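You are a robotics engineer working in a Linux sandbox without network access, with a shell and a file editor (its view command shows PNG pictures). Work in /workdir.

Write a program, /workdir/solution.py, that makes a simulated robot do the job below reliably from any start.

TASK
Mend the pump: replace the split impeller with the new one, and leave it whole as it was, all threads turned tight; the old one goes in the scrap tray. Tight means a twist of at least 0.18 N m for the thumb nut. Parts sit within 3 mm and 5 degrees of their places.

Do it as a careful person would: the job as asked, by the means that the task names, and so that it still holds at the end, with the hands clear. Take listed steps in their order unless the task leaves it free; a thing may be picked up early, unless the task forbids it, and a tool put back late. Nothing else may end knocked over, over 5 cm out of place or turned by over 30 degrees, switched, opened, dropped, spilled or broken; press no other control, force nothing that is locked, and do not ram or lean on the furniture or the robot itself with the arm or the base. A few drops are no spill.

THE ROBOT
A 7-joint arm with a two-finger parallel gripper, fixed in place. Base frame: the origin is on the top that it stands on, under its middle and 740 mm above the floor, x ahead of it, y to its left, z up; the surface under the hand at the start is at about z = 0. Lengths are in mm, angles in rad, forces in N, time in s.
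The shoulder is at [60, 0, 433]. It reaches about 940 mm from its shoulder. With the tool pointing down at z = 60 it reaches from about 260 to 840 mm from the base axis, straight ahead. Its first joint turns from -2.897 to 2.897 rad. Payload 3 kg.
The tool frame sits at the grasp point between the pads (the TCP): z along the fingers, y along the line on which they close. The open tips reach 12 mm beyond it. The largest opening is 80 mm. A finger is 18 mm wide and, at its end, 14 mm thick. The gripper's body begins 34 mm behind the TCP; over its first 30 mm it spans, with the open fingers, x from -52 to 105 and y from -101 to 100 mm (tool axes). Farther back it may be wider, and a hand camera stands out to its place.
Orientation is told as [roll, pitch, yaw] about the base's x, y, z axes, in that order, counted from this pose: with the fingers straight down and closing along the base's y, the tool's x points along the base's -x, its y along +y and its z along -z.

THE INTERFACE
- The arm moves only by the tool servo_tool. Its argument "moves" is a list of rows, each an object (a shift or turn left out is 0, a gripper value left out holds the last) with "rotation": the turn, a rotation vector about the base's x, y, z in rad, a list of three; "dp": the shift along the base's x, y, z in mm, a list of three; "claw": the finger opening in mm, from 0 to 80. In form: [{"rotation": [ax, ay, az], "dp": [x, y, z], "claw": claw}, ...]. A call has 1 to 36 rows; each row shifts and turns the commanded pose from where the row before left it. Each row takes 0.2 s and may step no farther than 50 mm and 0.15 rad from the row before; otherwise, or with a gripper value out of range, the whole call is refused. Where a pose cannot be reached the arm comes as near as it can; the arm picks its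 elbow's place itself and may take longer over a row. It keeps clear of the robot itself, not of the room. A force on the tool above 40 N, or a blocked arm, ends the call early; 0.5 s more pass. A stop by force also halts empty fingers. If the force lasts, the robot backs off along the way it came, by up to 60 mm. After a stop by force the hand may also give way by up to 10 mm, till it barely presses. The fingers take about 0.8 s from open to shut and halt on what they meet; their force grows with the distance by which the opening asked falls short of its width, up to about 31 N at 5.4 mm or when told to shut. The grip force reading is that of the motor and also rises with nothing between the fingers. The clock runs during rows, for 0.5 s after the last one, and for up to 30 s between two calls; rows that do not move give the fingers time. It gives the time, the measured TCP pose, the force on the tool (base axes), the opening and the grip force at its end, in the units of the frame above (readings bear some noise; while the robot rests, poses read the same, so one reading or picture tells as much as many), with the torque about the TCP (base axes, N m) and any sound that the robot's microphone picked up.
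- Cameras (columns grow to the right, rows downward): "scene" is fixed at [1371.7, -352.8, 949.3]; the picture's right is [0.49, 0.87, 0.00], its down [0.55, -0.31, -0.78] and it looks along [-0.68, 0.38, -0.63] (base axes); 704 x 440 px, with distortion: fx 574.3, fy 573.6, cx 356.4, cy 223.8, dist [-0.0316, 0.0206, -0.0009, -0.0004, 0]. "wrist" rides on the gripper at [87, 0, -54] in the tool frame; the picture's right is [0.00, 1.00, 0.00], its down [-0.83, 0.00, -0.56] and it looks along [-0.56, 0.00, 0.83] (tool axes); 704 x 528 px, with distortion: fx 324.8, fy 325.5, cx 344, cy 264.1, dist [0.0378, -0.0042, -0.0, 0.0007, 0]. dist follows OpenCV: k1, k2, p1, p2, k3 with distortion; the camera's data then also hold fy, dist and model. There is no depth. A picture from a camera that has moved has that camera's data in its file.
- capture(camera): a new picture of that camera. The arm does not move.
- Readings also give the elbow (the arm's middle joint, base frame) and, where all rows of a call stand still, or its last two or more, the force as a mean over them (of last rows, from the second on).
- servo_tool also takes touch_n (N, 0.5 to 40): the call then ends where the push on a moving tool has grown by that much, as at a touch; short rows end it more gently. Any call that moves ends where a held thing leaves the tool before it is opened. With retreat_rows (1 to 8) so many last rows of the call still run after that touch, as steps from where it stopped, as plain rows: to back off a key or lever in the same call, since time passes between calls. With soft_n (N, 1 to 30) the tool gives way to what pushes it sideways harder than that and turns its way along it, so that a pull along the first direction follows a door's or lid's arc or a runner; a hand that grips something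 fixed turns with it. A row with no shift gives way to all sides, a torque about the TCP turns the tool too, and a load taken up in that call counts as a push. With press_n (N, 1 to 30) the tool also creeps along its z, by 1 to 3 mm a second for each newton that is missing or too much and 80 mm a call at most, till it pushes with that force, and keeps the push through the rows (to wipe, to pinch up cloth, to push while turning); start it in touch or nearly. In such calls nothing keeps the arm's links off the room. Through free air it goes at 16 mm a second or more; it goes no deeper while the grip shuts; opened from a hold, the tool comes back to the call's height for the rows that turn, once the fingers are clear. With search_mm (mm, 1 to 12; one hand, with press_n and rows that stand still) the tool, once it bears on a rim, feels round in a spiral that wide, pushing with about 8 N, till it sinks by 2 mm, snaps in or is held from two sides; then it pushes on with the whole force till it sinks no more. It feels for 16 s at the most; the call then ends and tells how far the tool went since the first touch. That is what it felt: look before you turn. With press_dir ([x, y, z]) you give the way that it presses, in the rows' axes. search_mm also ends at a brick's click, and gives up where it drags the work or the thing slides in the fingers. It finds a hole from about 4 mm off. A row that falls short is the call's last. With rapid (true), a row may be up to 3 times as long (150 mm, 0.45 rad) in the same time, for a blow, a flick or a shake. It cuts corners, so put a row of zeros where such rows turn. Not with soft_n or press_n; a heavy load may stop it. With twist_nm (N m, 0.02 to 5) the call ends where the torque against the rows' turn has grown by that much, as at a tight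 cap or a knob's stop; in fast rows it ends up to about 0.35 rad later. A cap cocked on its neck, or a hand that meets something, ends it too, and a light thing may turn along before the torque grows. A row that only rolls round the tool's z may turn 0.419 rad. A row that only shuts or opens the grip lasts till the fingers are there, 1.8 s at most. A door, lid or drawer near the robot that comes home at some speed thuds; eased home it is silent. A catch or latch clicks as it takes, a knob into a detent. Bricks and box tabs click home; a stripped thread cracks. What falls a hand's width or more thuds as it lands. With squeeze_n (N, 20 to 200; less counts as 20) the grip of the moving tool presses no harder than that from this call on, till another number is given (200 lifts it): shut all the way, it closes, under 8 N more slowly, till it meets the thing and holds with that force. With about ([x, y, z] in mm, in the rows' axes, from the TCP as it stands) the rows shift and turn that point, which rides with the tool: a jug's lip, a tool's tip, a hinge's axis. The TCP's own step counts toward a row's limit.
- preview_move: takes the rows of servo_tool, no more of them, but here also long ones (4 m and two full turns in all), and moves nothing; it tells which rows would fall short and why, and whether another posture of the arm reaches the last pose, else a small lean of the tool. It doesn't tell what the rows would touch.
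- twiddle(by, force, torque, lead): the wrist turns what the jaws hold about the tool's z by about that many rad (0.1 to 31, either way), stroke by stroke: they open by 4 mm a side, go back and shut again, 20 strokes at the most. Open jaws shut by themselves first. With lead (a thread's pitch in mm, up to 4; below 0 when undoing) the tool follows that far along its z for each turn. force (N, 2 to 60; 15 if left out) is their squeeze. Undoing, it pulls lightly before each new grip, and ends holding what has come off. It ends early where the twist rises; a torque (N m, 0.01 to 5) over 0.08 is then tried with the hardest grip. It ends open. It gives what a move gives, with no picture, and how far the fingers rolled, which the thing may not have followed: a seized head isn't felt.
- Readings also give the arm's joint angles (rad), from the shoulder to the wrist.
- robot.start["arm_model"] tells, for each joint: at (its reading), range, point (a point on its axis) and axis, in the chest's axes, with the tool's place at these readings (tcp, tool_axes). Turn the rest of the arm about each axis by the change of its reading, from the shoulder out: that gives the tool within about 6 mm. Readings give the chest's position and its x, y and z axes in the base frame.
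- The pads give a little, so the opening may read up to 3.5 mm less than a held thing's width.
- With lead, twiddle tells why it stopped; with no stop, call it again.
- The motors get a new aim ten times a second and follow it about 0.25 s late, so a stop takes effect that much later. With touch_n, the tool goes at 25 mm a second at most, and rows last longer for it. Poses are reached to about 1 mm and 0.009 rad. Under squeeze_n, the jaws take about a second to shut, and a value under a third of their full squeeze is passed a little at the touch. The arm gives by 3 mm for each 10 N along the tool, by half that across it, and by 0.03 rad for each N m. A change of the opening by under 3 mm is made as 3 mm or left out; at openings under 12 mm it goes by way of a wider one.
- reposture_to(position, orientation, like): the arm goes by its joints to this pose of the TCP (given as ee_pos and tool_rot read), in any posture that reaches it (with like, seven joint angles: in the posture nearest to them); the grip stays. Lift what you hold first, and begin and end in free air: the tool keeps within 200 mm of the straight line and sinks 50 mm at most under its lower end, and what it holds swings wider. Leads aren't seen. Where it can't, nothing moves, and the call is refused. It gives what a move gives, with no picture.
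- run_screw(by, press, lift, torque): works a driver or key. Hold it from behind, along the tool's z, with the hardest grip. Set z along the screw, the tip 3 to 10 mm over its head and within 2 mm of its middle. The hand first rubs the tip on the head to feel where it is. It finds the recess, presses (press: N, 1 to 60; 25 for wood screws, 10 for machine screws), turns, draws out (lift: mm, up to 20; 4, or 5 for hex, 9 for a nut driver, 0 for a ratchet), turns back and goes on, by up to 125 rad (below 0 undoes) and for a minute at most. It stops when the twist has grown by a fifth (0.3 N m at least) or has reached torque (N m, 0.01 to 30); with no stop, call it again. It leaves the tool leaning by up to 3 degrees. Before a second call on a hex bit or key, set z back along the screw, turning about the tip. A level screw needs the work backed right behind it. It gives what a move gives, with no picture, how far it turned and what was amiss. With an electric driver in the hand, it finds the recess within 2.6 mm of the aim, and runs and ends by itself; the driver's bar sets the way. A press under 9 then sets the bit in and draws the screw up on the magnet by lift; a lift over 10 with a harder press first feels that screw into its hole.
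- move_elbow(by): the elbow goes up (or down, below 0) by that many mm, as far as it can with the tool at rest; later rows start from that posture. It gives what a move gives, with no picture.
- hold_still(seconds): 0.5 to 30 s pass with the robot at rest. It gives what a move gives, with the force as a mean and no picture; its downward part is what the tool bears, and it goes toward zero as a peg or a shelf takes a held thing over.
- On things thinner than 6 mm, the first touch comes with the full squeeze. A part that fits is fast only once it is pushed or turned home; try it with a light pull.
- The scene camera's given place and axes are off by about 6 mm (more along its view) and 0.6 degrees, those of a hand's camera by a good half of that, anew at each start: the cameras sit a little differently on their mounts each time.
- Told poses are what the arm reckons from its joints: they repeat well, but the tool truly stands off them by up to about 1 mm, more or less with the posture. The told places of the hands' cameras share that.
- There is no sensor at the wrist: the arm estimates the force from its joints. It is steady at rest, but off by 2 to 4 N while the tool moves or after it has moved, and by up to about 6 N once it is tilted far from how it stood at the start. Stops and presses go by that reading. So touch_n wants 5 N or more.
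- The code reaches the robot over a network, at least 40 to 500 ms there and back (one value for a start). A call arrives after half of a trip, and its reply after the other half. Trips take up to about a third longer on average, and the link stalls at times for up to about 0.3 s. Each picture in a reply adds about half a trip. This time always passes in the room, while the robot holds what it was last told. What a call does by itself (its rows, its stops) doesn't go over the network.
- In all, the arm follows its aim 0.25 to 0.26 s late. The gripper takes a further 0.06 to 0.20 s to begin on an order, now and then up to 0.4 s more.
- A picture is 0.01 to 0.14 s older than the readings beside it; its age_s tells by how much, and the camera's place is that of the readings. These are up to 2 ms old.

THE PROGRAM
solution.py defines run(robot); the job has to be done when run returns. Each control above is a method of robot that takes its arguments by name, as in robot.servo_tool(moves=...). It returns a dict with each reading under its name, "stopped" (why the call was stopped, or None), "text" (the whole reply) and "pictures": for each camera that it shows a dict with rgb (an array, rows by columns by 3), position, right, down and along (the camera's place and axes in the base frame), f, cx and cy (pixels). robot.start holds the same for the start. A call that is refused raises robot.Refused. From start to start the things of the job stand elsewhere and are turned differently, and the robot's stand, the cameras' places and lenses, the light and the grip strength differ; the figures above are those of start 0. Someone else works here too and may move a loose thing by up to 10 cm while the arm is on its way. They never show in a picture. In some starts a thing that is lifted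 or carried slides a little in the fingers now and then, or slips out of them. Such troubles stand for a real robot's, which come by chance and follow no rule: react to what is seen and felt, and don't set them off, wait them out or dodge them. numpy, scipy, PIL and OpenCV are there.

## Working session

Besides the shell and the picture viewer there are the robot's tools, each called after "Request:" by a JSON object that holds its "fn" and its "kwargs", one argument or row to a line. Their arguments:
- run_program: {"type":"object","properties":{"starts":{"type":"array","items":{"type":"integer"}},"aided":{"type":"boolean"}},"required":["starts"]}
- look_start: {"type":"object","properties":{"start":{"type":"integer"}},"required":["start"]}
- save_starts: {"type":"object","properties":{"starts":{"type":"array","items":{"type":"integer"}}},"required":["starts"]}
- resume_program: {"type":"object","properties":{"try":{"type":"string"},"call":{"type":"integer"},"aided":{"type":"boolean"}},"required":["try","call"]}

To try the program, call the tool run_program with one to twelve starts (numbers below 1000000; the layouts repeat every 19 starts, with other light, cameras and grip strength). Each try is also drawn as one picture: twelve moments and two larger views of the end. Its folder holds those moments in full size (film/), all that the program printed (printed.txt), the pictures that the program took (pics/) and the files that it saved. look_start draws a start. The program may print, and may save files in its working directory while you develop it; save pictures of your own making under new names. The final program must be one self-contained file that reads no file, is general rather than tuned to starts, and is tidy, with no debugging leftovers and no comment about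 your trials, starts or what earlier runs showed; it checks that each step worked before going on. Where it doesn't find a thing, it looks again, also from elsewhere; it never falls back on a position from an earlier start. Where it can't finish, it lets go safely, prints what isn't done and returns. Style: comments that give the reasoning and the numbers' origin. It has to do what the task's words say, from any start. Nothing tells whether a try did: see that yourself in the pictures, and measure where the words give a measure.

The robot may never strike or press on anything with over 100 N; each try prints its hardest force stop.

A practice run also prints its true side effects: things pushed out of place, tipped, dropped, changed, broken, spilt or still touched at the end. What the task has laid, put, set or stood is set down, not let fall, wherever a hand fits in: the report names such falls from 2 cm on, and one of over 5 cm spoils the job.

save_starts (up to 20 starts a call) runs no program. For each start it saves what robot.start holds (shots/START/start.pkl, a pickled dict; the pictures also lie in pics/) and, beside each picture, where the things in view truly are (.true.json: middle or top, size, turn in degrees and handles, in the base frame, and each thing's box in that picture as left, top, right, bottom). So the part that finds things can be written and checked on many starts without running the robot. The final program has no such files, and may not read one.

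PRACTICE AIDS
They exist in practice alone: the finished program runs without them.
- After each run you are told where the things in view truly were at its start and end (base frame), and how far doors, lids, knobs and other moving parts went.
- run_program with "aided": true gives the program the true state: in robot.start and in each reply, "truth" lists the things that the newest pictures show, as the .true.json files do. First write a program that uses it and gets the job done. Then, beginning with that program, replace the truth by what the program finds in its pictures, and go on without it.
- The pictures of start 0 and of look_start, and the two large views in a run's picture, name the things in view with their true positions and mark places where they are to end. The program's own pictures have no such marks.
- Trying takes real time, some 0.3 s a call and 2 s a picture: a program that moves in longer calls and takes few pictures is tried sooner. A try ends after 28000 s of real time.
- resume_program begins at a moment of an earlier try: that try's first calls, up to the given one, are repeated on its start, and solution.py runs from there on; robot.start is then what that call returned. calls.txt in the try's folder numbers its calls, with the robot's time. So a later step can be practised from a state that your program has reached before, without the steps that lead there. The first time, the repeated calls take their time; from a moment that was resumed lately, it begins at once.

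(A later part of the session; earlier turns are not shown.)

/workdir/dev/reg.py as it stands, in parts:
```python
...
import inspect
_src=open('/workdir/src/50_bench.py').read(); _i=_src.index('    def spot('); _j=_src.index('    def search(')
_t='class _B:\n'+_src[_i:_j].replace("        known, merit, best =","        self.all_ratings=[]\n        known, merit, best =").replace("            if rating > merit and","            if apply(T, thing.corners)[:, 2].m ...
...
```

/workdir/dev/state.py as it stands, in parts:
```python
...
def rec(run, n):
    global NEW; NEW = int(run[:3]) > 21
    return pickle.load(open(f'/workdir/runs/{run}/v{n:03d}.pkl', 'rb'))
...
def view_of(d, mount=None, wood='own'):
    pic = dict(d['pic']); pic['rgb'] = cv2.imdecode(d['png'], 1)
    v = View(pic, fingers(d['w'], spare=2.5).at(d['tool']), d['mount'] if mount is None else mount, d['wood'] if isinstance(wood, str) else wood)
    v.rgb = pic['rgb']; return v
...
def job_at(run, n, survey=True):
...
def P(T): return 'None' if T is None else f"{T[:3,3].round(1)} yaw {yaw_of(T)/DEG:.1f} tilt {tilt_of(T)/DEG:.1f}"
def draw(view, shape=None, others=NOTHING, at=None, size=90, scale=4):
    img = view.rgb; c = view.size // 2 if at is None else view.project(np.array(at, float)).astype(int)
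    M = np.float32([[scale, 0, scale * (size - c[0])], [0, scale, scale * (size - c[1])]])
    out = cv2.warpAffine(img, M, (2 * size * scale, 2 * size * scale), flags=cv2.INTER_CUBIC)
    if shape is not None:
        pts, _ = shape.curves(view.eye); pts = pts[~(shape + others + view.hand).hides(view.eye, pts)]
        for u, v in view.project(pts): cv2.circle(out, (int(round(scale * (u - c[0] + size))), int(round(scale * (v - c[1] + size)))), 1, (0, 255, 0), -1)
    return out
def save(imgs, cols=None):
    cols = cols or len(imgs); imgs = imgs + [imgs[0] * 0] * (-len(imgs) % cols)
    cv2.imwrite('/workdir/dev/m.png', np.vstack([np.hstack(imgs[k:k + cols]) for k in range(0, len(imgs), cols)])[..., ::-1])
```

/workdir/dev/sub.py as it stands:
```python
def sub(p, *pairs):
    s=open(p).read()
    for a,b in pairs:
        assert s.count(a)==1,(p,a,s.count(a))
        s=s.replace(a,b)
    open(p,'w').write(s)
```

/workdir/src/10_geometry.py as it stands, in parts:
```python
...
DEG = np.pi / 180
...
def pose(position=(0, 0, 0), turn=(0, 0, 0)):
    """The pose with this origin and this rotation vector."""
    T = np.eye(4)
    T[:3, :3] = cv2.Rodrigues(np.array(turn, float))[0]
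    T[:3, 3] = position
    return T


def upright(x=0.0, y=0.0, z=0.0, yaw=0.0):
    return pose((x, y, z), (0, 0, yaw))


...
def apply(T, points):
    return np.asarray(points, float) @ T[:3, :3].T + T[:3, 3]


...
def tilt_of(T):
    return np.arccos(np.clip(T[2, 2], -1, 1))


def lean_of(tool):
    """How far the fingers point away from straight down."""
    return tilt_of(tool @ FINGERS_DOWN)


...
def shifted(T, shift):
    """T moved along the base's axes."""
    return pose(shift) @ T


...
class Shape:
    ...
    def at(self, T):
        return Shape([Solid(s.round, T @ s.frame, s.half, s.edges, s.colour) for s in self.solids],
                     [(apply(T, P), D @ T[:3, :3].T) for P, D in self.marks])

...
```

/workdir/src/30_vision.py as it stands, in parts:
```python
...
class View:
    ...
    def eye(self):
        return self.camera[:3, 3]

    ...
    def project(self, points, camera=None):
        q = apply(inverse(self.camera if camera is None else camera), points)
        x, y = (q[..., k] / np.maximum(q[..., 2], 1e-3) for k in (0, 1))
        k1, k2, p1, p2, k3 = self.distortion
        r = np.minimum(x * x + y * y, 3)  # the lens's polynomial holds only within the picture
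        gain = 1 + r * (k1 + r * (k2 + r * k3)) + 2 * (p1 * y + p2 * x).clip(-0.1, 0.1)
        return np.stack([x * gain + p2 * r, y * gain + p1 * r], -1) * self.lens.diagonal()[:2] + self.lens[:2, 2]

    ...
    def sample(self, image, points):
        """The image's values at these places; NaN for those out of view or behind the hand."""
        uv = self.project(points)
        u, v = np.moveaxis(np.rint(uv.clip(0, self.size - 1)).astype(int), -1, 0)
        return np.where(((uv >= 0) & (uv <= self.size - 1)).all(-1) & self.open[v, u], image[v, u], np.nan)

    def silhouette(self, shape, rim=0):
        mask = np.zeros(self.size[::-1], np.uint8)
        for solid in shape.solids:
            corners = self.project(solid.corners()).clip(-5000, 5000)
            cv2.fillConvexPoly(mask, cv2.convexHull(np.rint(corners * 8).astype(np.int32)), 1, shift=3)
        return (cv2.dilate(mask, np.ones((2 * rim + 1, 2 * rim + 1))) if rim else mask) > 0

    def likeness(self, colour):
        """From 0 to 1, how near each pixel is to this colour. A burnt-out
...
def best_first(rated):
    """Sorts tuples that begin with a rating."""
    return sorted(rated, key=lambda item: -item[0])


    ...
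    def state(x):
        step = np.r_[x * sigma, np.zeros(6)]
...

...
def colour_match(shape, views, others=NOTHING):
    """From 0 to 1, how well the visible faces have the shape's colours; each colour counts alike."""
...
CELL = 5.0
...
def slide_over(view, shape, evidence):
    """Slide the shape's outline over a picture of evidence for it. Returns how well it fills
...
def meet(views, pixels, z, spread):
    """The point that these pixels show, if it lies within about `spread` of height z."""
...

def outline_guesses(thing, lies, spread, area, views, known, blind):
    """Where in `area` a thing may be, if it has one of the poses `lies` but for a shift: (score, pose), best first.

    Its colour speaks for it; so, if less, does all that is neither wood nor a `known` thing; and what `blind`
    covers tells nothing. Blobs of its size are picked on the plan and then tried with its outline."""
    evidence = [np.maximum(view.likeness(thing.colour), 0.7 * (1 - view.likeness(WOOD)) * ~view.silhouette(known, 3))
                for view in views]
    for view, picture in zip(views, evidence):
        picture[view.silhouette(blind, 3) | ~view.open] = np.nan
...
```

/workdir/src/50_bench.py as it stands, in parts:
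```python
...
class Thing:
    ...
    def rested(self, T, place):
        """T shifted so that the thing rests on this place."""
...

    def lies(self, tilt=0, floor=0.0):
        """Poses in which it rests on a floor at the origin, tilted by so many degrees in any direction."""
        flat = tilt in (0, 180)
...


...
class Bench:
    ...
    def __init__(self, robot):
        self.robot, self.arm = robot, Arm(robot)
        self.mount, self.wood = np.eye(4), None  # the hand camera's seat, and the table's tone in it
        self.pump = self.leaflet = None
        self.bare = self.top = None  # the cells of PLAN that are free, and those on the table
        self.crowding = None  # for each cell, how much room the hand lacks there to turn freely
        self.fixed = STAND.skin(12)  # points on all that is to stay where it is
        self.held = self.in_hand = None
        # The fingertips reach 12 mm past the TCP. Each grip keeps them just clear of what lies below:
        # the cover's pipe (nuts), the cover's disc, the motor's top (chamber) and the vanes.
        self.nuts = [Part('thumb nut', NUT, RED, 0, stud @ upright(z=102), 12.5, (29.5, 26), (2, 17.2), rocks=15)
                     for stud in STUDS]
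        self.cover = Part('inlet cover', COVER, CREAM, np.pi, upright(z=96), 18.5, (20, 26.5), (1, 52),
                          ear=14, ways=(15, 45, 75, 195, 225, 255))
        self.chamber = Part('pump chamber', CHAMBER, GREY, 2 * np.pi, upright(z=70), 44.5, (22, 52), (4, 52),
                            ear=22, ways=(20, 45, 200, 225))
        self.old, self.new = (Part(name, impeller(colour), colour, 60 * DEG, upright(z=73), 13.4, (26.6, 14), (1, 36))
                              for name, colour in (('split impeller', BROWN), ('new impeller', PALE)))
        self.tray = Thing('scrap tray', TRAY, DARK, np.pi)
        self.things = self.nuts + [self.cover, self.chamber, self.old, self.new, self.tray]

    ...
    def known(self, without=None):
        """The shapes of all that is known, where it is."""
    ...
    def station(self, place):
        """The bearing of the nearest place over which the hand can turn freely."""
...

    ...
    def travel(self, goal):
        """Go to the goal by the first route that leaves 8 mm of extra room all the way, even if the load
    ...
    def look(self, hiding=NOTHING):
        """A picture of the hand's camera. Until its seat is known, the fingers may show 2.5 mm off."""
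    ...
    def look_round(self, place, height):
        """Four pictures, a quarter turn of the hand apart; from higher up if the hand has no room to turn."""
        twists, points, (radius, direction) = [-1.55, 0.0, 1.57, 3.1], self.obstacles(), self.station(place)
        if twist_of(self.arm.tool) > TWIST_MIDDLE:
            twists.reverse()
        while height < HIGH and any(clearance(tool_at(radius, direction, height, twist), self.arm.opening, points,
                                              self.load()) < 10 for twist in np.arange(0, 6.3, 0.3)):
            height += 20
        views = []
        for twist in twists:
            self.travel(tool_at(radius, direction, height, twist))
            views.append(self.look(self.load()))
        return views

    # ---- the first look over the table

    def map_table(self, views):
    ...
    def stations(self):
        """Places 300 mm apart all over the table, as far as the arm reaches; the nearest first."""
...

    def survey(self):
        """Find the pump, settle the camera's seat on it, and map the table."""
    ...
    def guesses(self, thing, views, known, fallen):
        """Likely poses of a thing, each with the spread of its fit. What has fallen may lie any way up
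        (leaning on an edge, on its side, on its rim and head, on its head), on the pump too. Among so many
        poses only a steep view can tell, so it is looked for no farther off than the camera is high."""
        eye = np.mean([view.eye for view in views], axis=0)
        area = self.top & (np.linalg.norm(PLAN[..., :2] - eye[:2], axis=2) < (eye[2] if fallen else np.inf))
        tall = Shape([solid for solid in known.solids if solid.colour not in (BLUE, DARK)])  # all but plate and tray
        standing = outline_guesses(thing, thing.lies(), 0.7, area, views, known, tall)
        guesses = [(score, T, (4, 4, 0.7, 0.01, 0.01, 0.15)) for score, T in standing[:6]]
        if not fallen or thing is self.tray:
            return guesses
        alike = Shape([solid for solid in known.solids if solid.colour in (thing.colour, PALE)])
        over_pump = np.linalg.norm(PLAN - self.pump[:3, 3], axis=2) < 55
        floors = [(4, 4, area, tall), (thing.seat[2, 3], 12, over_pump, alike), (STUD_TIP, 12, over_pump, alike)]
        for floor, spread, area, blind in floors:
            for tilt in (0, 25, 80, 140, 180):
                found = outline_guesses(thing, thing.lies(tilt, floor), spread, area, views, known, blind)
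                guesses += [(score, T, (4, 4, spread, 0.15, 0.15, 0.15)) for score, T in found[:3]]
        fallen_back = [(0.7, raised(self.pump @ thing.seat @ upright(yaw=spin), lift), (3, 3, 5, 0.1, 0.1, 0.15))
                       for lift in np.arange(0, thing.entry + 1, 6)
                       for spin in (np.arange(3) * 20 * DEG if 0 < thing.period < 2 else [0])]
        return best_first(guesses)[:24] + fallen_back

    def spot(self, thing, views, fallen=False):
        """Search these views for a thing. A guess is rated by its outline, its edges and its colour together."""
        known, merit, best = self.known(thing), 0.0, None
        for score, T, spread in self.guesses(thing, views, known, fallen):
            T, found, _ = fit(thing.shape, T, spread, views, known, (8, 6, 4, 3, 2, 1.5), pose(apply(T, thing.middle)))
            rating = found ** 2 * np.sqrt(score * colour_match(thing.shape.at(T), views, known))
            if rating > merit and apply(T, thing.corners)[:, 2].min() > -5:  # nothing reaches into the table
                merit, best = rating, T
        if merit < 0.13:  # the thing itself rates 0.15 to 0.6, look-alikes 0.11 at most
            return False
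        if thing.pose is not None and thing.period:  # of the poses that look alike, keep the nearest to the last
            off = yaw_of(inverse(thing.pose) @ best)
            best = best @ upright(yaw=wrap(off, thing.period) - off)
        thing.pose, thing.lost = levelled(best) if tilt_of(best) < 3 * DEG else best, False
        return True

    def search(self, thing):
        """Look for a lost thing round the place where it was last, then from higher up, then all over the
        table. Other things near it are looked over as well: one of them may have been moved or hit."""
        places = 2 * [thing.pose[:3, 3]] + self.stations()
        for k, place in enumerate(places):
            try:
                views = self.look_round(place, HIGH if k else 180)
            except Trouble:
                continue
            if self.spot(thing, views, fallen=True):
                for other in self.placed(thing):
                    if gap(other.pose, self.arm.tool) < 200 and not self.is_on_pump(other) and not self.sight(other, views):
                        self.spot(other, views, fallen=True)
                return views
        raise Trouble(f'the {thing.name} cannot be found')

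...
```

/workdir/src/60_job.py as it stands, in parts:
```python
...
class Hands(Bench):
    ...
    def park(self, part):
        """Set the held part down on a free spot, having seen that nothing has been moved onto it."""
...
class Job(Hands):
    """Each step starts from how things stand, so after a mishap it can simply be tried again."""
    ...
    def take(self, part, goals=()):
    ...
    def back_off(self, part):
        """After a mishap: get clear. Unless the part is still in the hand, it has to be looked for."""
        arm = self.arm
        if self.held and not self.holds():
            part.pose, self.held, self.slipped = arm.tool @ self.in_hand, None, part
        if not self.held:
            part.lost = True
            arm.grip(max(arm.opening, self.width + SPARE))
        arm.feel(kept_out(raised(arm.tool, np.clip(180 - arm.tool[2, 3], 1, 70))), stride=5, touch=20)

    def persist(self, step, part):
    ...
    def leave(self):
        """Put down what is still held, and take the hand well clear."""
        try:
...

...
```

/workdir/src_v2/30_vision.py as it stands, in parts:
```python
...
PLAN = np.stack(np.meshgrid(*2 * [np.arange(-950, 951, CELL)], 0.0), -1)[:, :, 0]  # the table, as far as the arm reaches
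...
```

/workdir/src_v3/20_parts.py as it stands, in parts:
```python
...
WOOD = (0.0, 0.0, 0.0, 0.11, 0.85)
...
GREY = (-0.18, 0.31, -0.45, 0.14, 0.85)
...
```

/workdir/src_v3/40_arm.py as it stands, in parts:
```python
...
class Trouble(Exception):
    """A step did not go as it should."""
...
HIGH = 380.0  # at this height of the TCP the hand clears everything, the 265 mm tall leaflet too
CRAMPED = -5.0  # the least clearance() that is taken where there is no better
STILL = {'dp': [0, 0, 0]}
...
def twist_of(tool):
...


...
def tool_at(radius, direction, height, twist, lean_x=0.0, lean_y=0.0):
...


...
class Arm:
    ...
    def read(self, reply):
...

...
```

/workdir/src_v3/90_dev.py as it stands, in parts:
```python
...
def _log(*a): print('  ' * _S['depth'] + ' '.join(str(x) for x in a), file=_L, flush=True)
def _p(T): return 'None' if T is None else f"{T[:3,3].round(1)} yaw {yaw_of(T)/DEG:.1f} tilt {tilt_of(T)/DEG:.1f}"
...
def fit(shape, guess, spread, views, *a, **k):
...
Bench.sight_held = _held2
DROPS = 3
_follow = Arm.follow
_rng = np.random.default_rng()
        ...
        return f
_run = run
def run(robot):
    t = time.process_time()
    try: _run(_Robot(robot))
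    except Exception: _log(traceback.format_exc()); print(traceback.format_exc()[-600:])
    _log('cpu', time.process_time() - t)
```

View /workdir/dev/m.png

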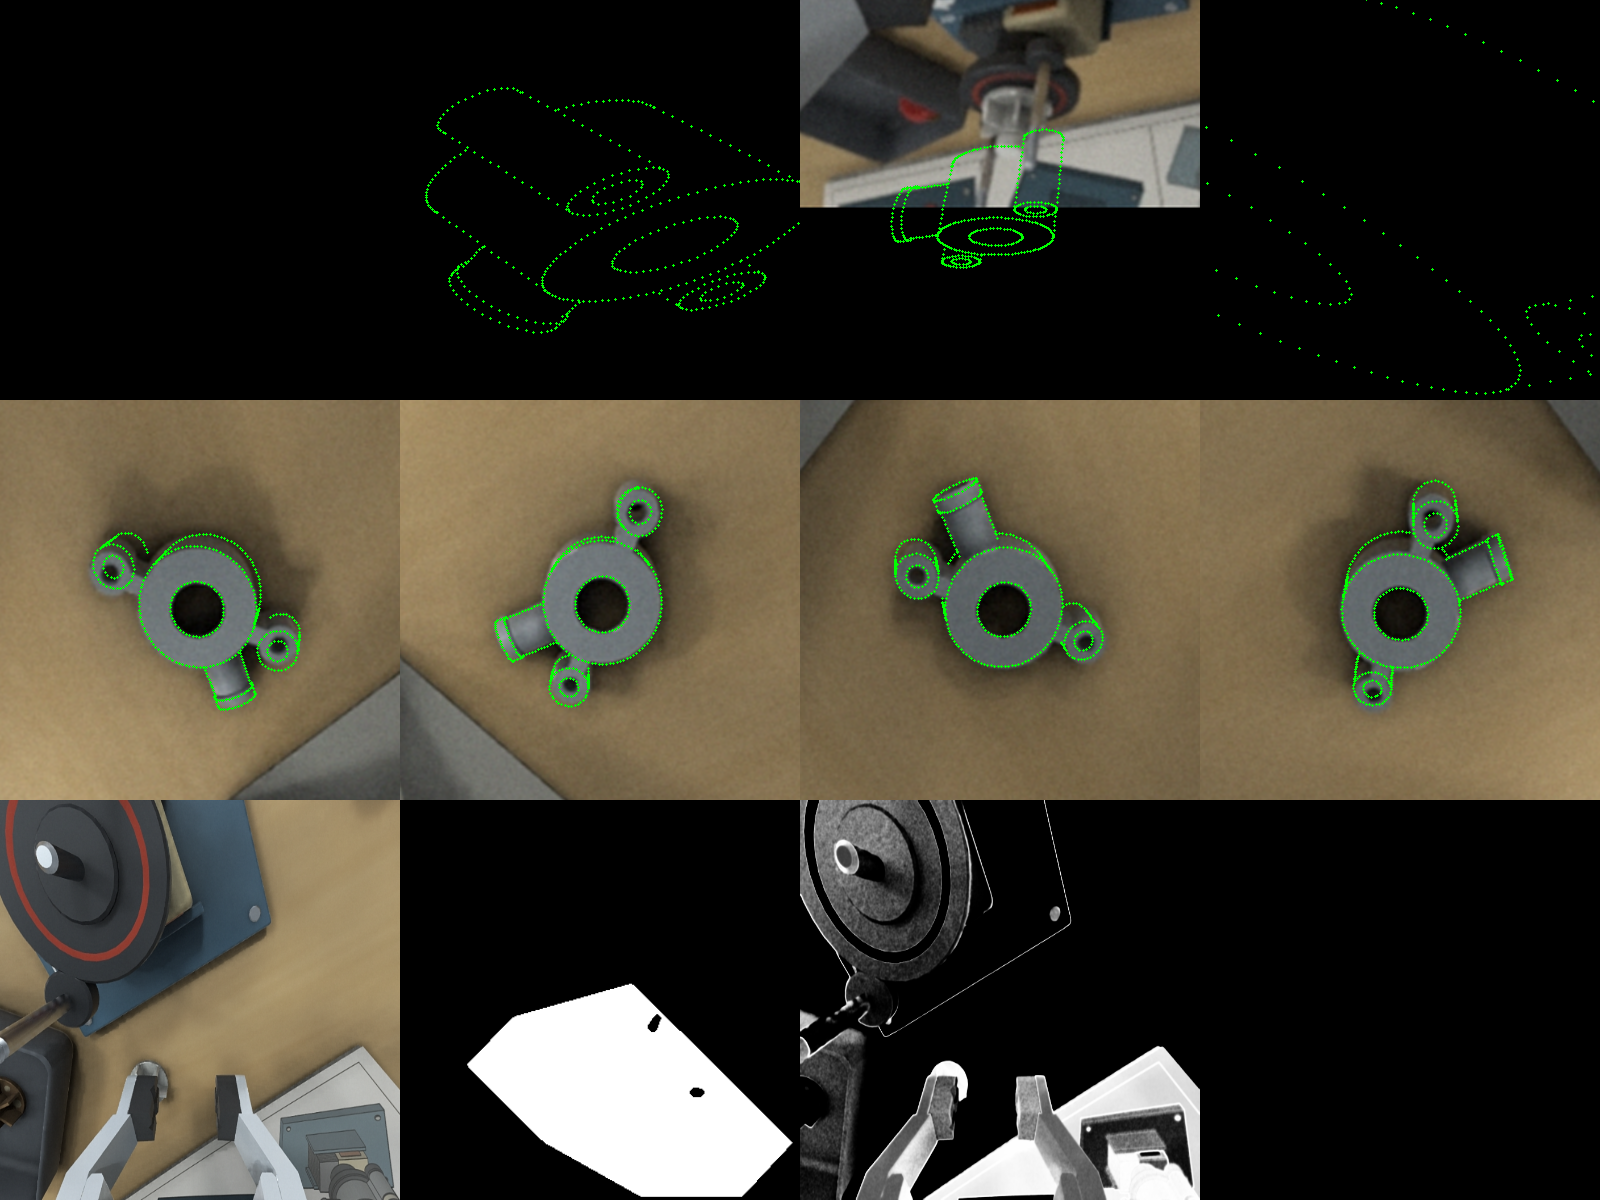

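```bash
cd /workdir && cat > /tmp/ed.py <<'E'
exec(open('/workdir/dev/sub.py').read())
sub('src/50_bench.py',
('''        over_pump = np.linalg.norm(PLAN - self.pump[:3, 3], axis=2) < 55
''','''        over_pump = area & (np.linalg.norm(PLAN - self.pump[:3, 3], axis=2) < 55)
'''),
('''                       for lift in np.arange(0, thing.entry + 1, 6)
''','''                       for lift in np.arange(0, thing.entry + 1, 6) if over_pump.any()
'''))
E
python3 /tmp/ed.py; cat > /tmp/f.py <<'E'
exec(open('/workdir/dev/state.py').read())
run,n='027_start63',28
job=job_at(run,n); views=[view_of(rec(run,j)) for j in range(n-3,n+1)]
th=job.chamber; known=job.known(th); R=[]
def rate(s,T,sp):
    U,found,_=fit(th.shape, T, sp, views, known, (8, 6, 4, 3, 2, 1.5), pose(apply(T, th.middle)))
    cm=colour_match(th.shape.at(U), views, known)
    return (found**2*np.sqrt(s*cm),U,f'{s:.2f} {P(T)} -> {P(U)} {found:.2f} {cm:.2f}')
R=best_first(rate(*g) for g in job.guesses(th,views,known,True))
for r in R[:6]: print(round(r[0],2),r[2])
S=[]
for yaw in (35,215):
  for spin in range(0,360,20):
    T=th.rested(upright(yaw=yaw*DEG)@pose(turn=(0,90*DEG,0))@upright(yaw=spin*DEG),(607,-36,0))
    S.append(rate(0.5,T,(4,4,4,.15,.15,.15)))
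S=best_first(S)
for r in S[:4]: print(round(r[0],2),r[2])
imgs=[]
for U in (R[0][1],S[0][1]): imgs+=[draw(v,th.shape.at(U),at=(607,-36,24),size=70,scale=3) for v in views]
for v in views: v.rgb=np.uint8(np.dstack([v.likeness(GREY)*255]*3)); imgs.append(draw(v,None,at=(607,-36,24),size=70,scale=3))
save(imgs,4)
E
python3 /tmp/f.py
```

```text
0.05 0.46 [609.8 -18.5  29.6] yaw -66.7 tilt 80.0 -> [611.5 -21.7  26.3] yaw -59.2 tilt 86.5 0.31 0.53
0.04 0.47 [585.9 -38.5  33.1] yaw 104.3 tilt 80.0 -> [587.1 -38.9  32.9] yaw 106.5 tilt 82.1 0.30 0.40
0.04 0.45 [614.6 -51.7  28.8] yaw 120.0 tilt 180.0 -> [615.  -51.1  28.6] yaw 122.6 tilt 178.8 0.28 0.42
0.03 0.45 [594.5 -32.3  45. ] yaw 123.0 tilt 140.0 -> [594.7 -32.   43.6] yaw 119.1 tilt 139.1 0.29 0.37
0.03 0.43 [608.  -38.1  32.5] yaw -12.0 tilt 180.0 -> [607.3 -38.7  33.5] yaw -13.2 tilt 177.1 0.25 0.50
0.03 0.46 [595.6 -38.6  29.1] yaw 130.0 tilt 80.0 -> [597.9 -38.5  24.6] yaw 131.7 tilt 75.5 0.23 0.56
0.1 0.50 [596.4 -43.5  33.1] yaw 125.0 tilt 90.0 -> [598.  -44.7  30. ] yaw 126.6 tilt 90.7 0.43 0.62
0.09 0.50 [617.6 -28.5  33.1] yaw -55.0 tilt 90.0 -> [619.6 -30.2  29. ] yaw -52.9 tilt 90.4 0.41 0.53
0.08 0.50 [617.6 -28.5  31.8] yaw -55.0 tilt 90.0 -> [619.1 -29.7  29.5] yaw -53.1 tilt 90.1 0.40 0.53
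0.08 0.50 [596.4 -43.5  25.8] yaw -55.0 tilt 90.0 -> [596.9 -43.1  23.7] yaw -55.5 tilt 88.1 0.40 0.55
```

View /workdir/dev/m.png

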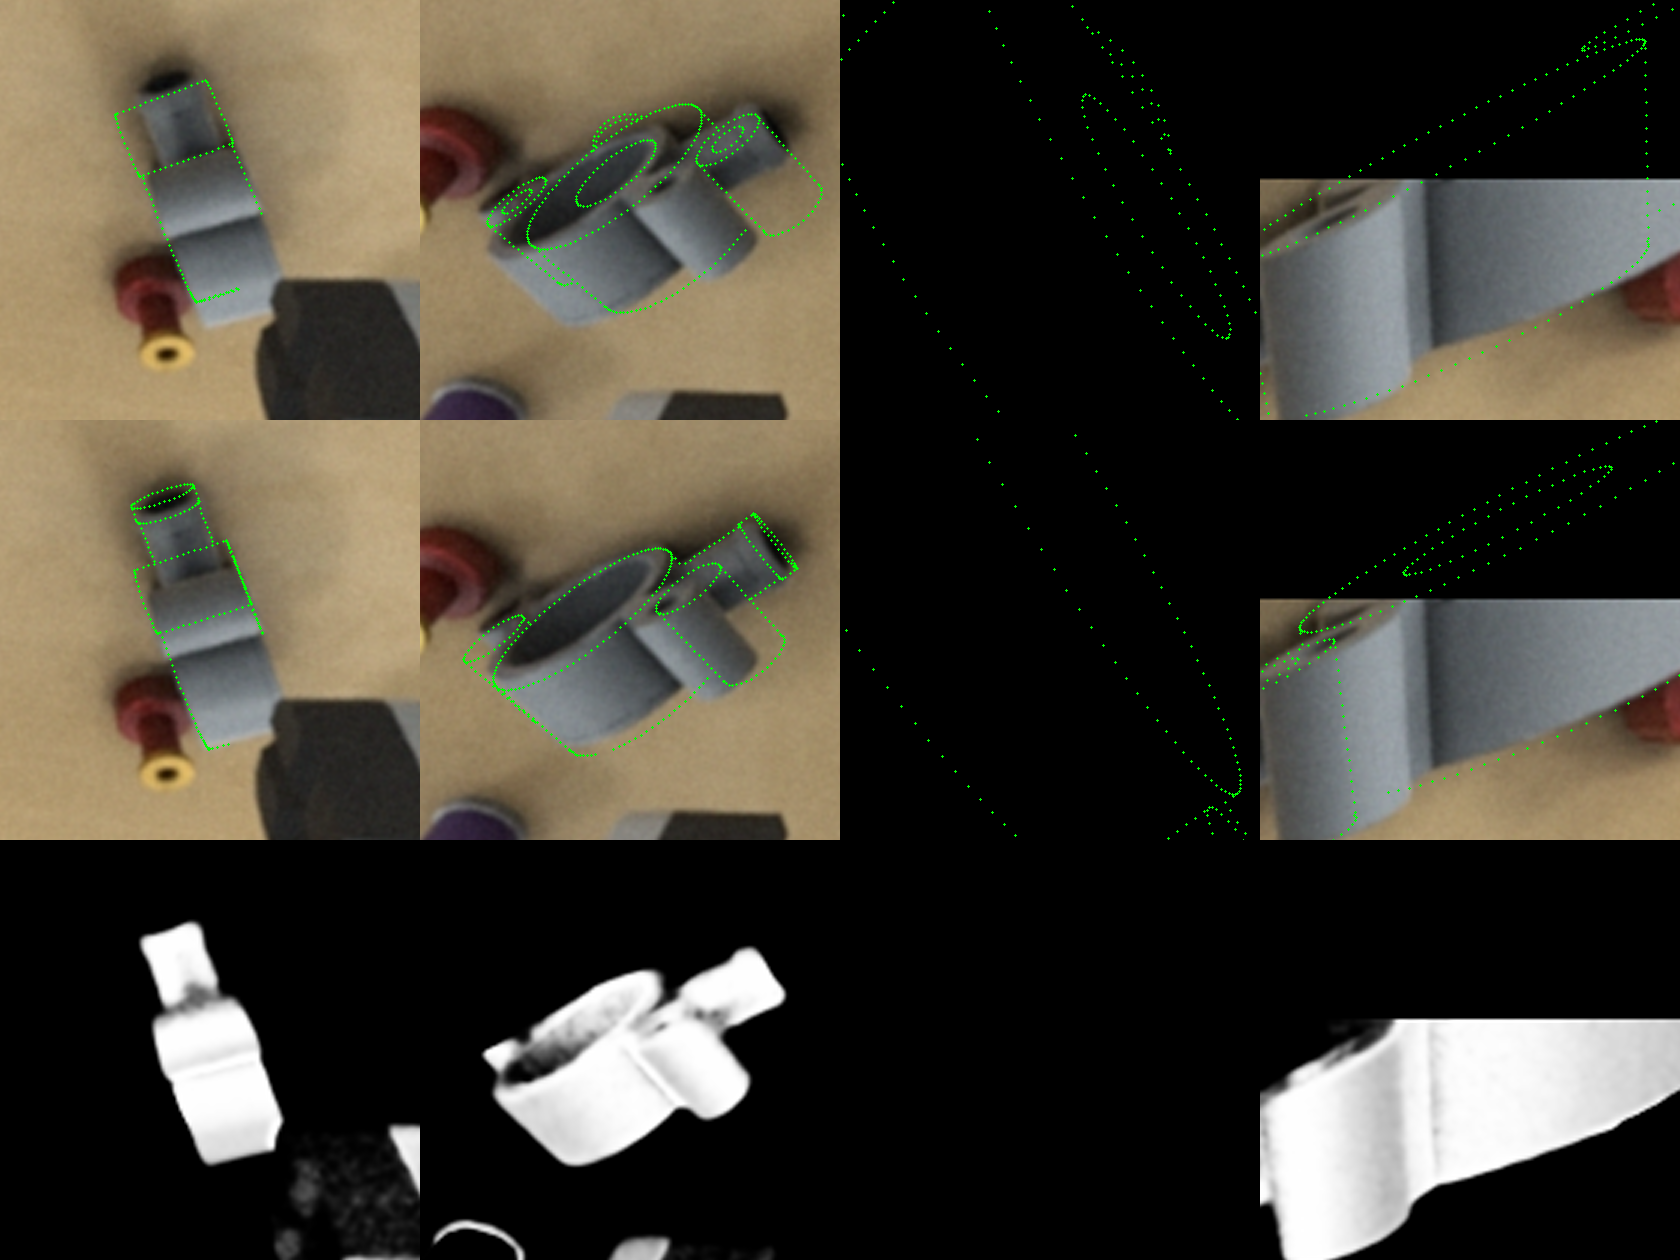

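```bash
cd /workdir && cat > /tmp/ed.py <<'E'
exec(open('/workdir/dev/sub.py').read())
s=open('src/30_vision.py').read()
i=s.index('def outline_guesses'); 
s=s[:i]+'''def try_outline(thing, T, spread, evidence):
    """Shift a pose to where its outline best fills the pictures of evidence, one for each view: (score, pose)."""
    shape, middle = thing.shape.at(T), apply(T, thing.middle)
    scores, moves = zip(*(slide_over(view, shape, picture) for view, picture in evidence.items()))
    pixels = [view.project(middle) + move for view, move in zip(evidence, moves)]
    return np.mean(scores), shifted(T, meet(list(evidence), pixels, middle[2], spread) - middle)


def refine_outline(thing, guess, spread, evidence):
    """Turn a guess about its middle by ever smaller steps, as long as its outline gains."""
    for step in np.array([10, 10, 5, 5]) * DEG:
        for turn in np.vstack([np.eye(3), -np.eye(3)]) * step:
            T = guess[1] @ pose(thing.middle, turn) @ pose(-thing.middle)
            guess = best_first([guess, try_outline(thing, T, spread, evidence)])[0]
    return guess


def outline_guesses(thing, lies, spread, area, views, known, blind):
    """Where in `area` a thing may be, if it has about one of the poses `lies` but for a shift: (score, pose), best first.

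    Its colour speaks for it; so, if less, does all that is neither wood nor a `known` thing; and what `blind` covers
    tells nothing. Blobs of its size are picked on the plan, and tried with its outline in the views that show them best."""
    evidence = {view: np.maximum(view.likeness(thing.colour), 0.7 * (1 - view.likeness(WOOD)) * ~view.silhouette(known, 3))
                for view in views}
    for view in views:
        evidence[view][view.silhouette(blind, 3) | ~view.open] = np.nan
    level = PLAN + (0, 0, apply(lies[0], thing.middle)[2])
    looks = np.array([view.sample(evidence[view], level) for view in views])
    plan = np.nansum(looks, axis=0) / np.maximum(np.isfinite(looks).sum(0), 1)
    blobs = np.subtract(*(ndimage.gaussian_filter(plan, share * thing.radius / CELL) for share in (0.5, 1.1)))
    peaks = np.argwhere((blobs == ndimage.maximum_filter(blobs, 7)) & (blobs > 0.06) & area)
    guesses = []
    for cell in sorted(map(tuple, peaks), key=lambda cell: -blobs[cell])[:6]:
        square = level[cell] + np.mgrid[-1:2, -1:2, :1].reshape(3, -1).T * thing.radius
        shown = {view: np.isfinite(view.sample(evidence[view], square)).sum() for view in views}
        ranked = sorted(views, key=lambda view: (-shown[view], np.linalg.norm(view.eye - level[cell])))
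        best = {view: evidence[view] for view in ranked[:3] if shown[view] >= shown[ranked[0]] - 2}
        here = best_first(try_outline(thing, shifted(lie, PLAN[cell]), spread, best) for lie in lies)[:6]
        if here[0][0] > 0.2 and colour_match(thing.shape.at(here[0][1]), views, known) > 0.08:
            flat = np.sin(tilt_of(lies[0])) < 0.01
            guesses += here if flat else [refine_outline(thing, guess, spread, best) for guess in here[:4]]
    return best_first(guess for guess in guesses if guess[0] > 0.2)
'''
open('src/30_vision.py','w').write(s)
E
python3 /tmp/ed.py; time python3 /tmp/f.py
```

```text
0.28 0.59 [598.7 -47.   24.6] yaw 125.2 tilt 91.7 -> [599.9 -48.8  25.6] yaw 124.8 tilt 90.5 0.68 0.61
0.27 0.59 [599.2 -47.7  26. ] yaw 125.6 tilt 92.3 -> [599.9 -48.8  25.6] yaw 124.8 tilt 90.5 0.68 0.61
0.06 0.54 [617.1 -27.7  19.6] yaw 125.9 tilt 89.7 -> [618.  -29.   18.3] yaw 127.6 tilt 91.6 0.34 0.53
0.04 0.48 [600.5 -41.   35.7] yaw 118.5 tilt 148.0 -> [601.1 -41.3  34.6] yaw 119.4 tilt 152.7 0.29 0.39
0.04 0.45 [614.6 -51.7  28.8] yaw 120.0 tilt 180.0 -> [615.  -51.1  28.6] yaw 122.6 tilt 178.8 0.28 0.42
0.03 0.43 [608.  -38.1  32.5] yaw -12.0 tilt 180.0 -> [607.3 -38.7  33.5] yaw -13.2 tilt 177.1 0.25 0.50
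0.1 0.50 [596.4 -43.5  33.1] yaw 125.0 tilt 90.0 -> [598.  -44.7  30. ] yaw 126.6 tilt 90.7 0.43 0.62
0.09 0.50 [617.6 -28.5  33.1] yaw -55.0 tilt 90.0 -> [619.6 -30.2  29. ] yaw -52.9 tilt 90.4 0.41 0.53
0.08 0.50 [617.6 -28.5  31.8] yaw -55.0 tilt 90.0 -> [619.1 -29.7  29.5] yaw -53.1 tilt 90.1 0.40 0.53
0.08 0.50 [596.4 -43.5  25.8] yaw -55.0 tilt 90.0 -> [596.9 -43.1  23.7] yaw -55.5 tilt 88.1 0.40 0.55
real	0m35.151s
user	0m34.765s
sys	0m1.227s
```

```bash
cd /workdir && cat > /tmp/ed.py <<'E'
exec(open('/workdir/dev/sub.py').read())
sub('src/50_bench.py',
('''        self.held = self.in_hand = None
''','''        self.held = self.in_hand = None
        self.hunch = None  # the best guess of the last spot(), however poor
'''),
('''        if merit < 0.13:''','''        self.hunch = best
        if merit < 0.13:'''),
('''        """Look for a lost thing round the place where it was last, then from higher up, then all over the
        table. Other things near it are looked over as well: one of them may have been moved or hit."""
        places = 2 * [thing.pose[:3, 3]] + self.stations()
        for k, place in enumerate(places):
            try:
                views = self.look_round(place, HIGH if k else 180)
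''','''        """Look for a lost thing round the place where it was last, then from higher up, then all over the table; from
        high up, each hunch gets a closer look. Things near it are looked over as well: one may have been moved or hit."""
        looks = [(thing.pose[:3, 3], LOW)] + [(place, HIGH) for place in [thing.pose[:3, 3]] + self.stations()]
        while looks:
            place, height = looks.pop(0)
            try:
                views = self.look_round(place, height)
'''),
('''                return views
        raise Trouble(f'the {thing.name} cannot''','''                return views
            if height == HIGH and self.hunch is not None:
                looks.insert(0, (self.hunch[:3, 3], LOW))
        raise Trouble(f'the {thing.name} cannot'''))
sub('src/40_arm.py',('''CRAMPED = -5.0''','''LOW = 180.0  # and at this one, a load clears the pump
CRAMPED = -5.0'''))
sub('src/60_job.py',('np.clip(180 - arm.tool[2, 3], 1, 70)','np.clip(LOW - arm.tool[2, 3], 1, 70)'))
sub('src/90_dev.py',('DROPS = 3\n','DROPS = 0\nMODE = \'right\'\n'),
('''_run = run
''','''_run = run
def _right_test(robot):
    job = Job(robot); job.survey(); nut = job.nuts[0]
    job.persist(job.take_off, nut)
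    def hold(part):
        if job.held is part: job.park(part)
        for _ in range(4):
            job.take(part)
            if lean_of(job.in_hand) < 5 * DEG: return
            job.park(part)
        raise Trouble('no straight hold')
    for part in (nut, nut, job.new, nut):
        job.persist(hold, part)
        try:
            a = _rng.uniform(0, 6.28); place = job.pump[:3, 3] + _rng.uniform(30, 120) * np.array([np.cos(a), np.sin(a), 0])
            job.travel(tool_at(*job.station(place), 175, twist_of(job.arm.tool)))
            job.arm.run([{'claw': job.arm.opening + 6}]); job.arm.run([{'claw': 0}, STILL, STILL, STILL])
        except Trouble: pass
        _log('TEST DROP', part.name); job.back_off(part); job.search(part); print('DROP', part.name, _p(part.pose))
    job.persist(hold, job.new); job.park(job.new); job.persist(hold, nut); job.park(nut); print('righted'); job.leave()
if MODE == 'right': _run = _right_test
'''))
E
python3 /tmp/ed.py; ./build.sh
```

```text
1729 solution.py
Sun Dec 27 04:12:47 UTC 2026
```

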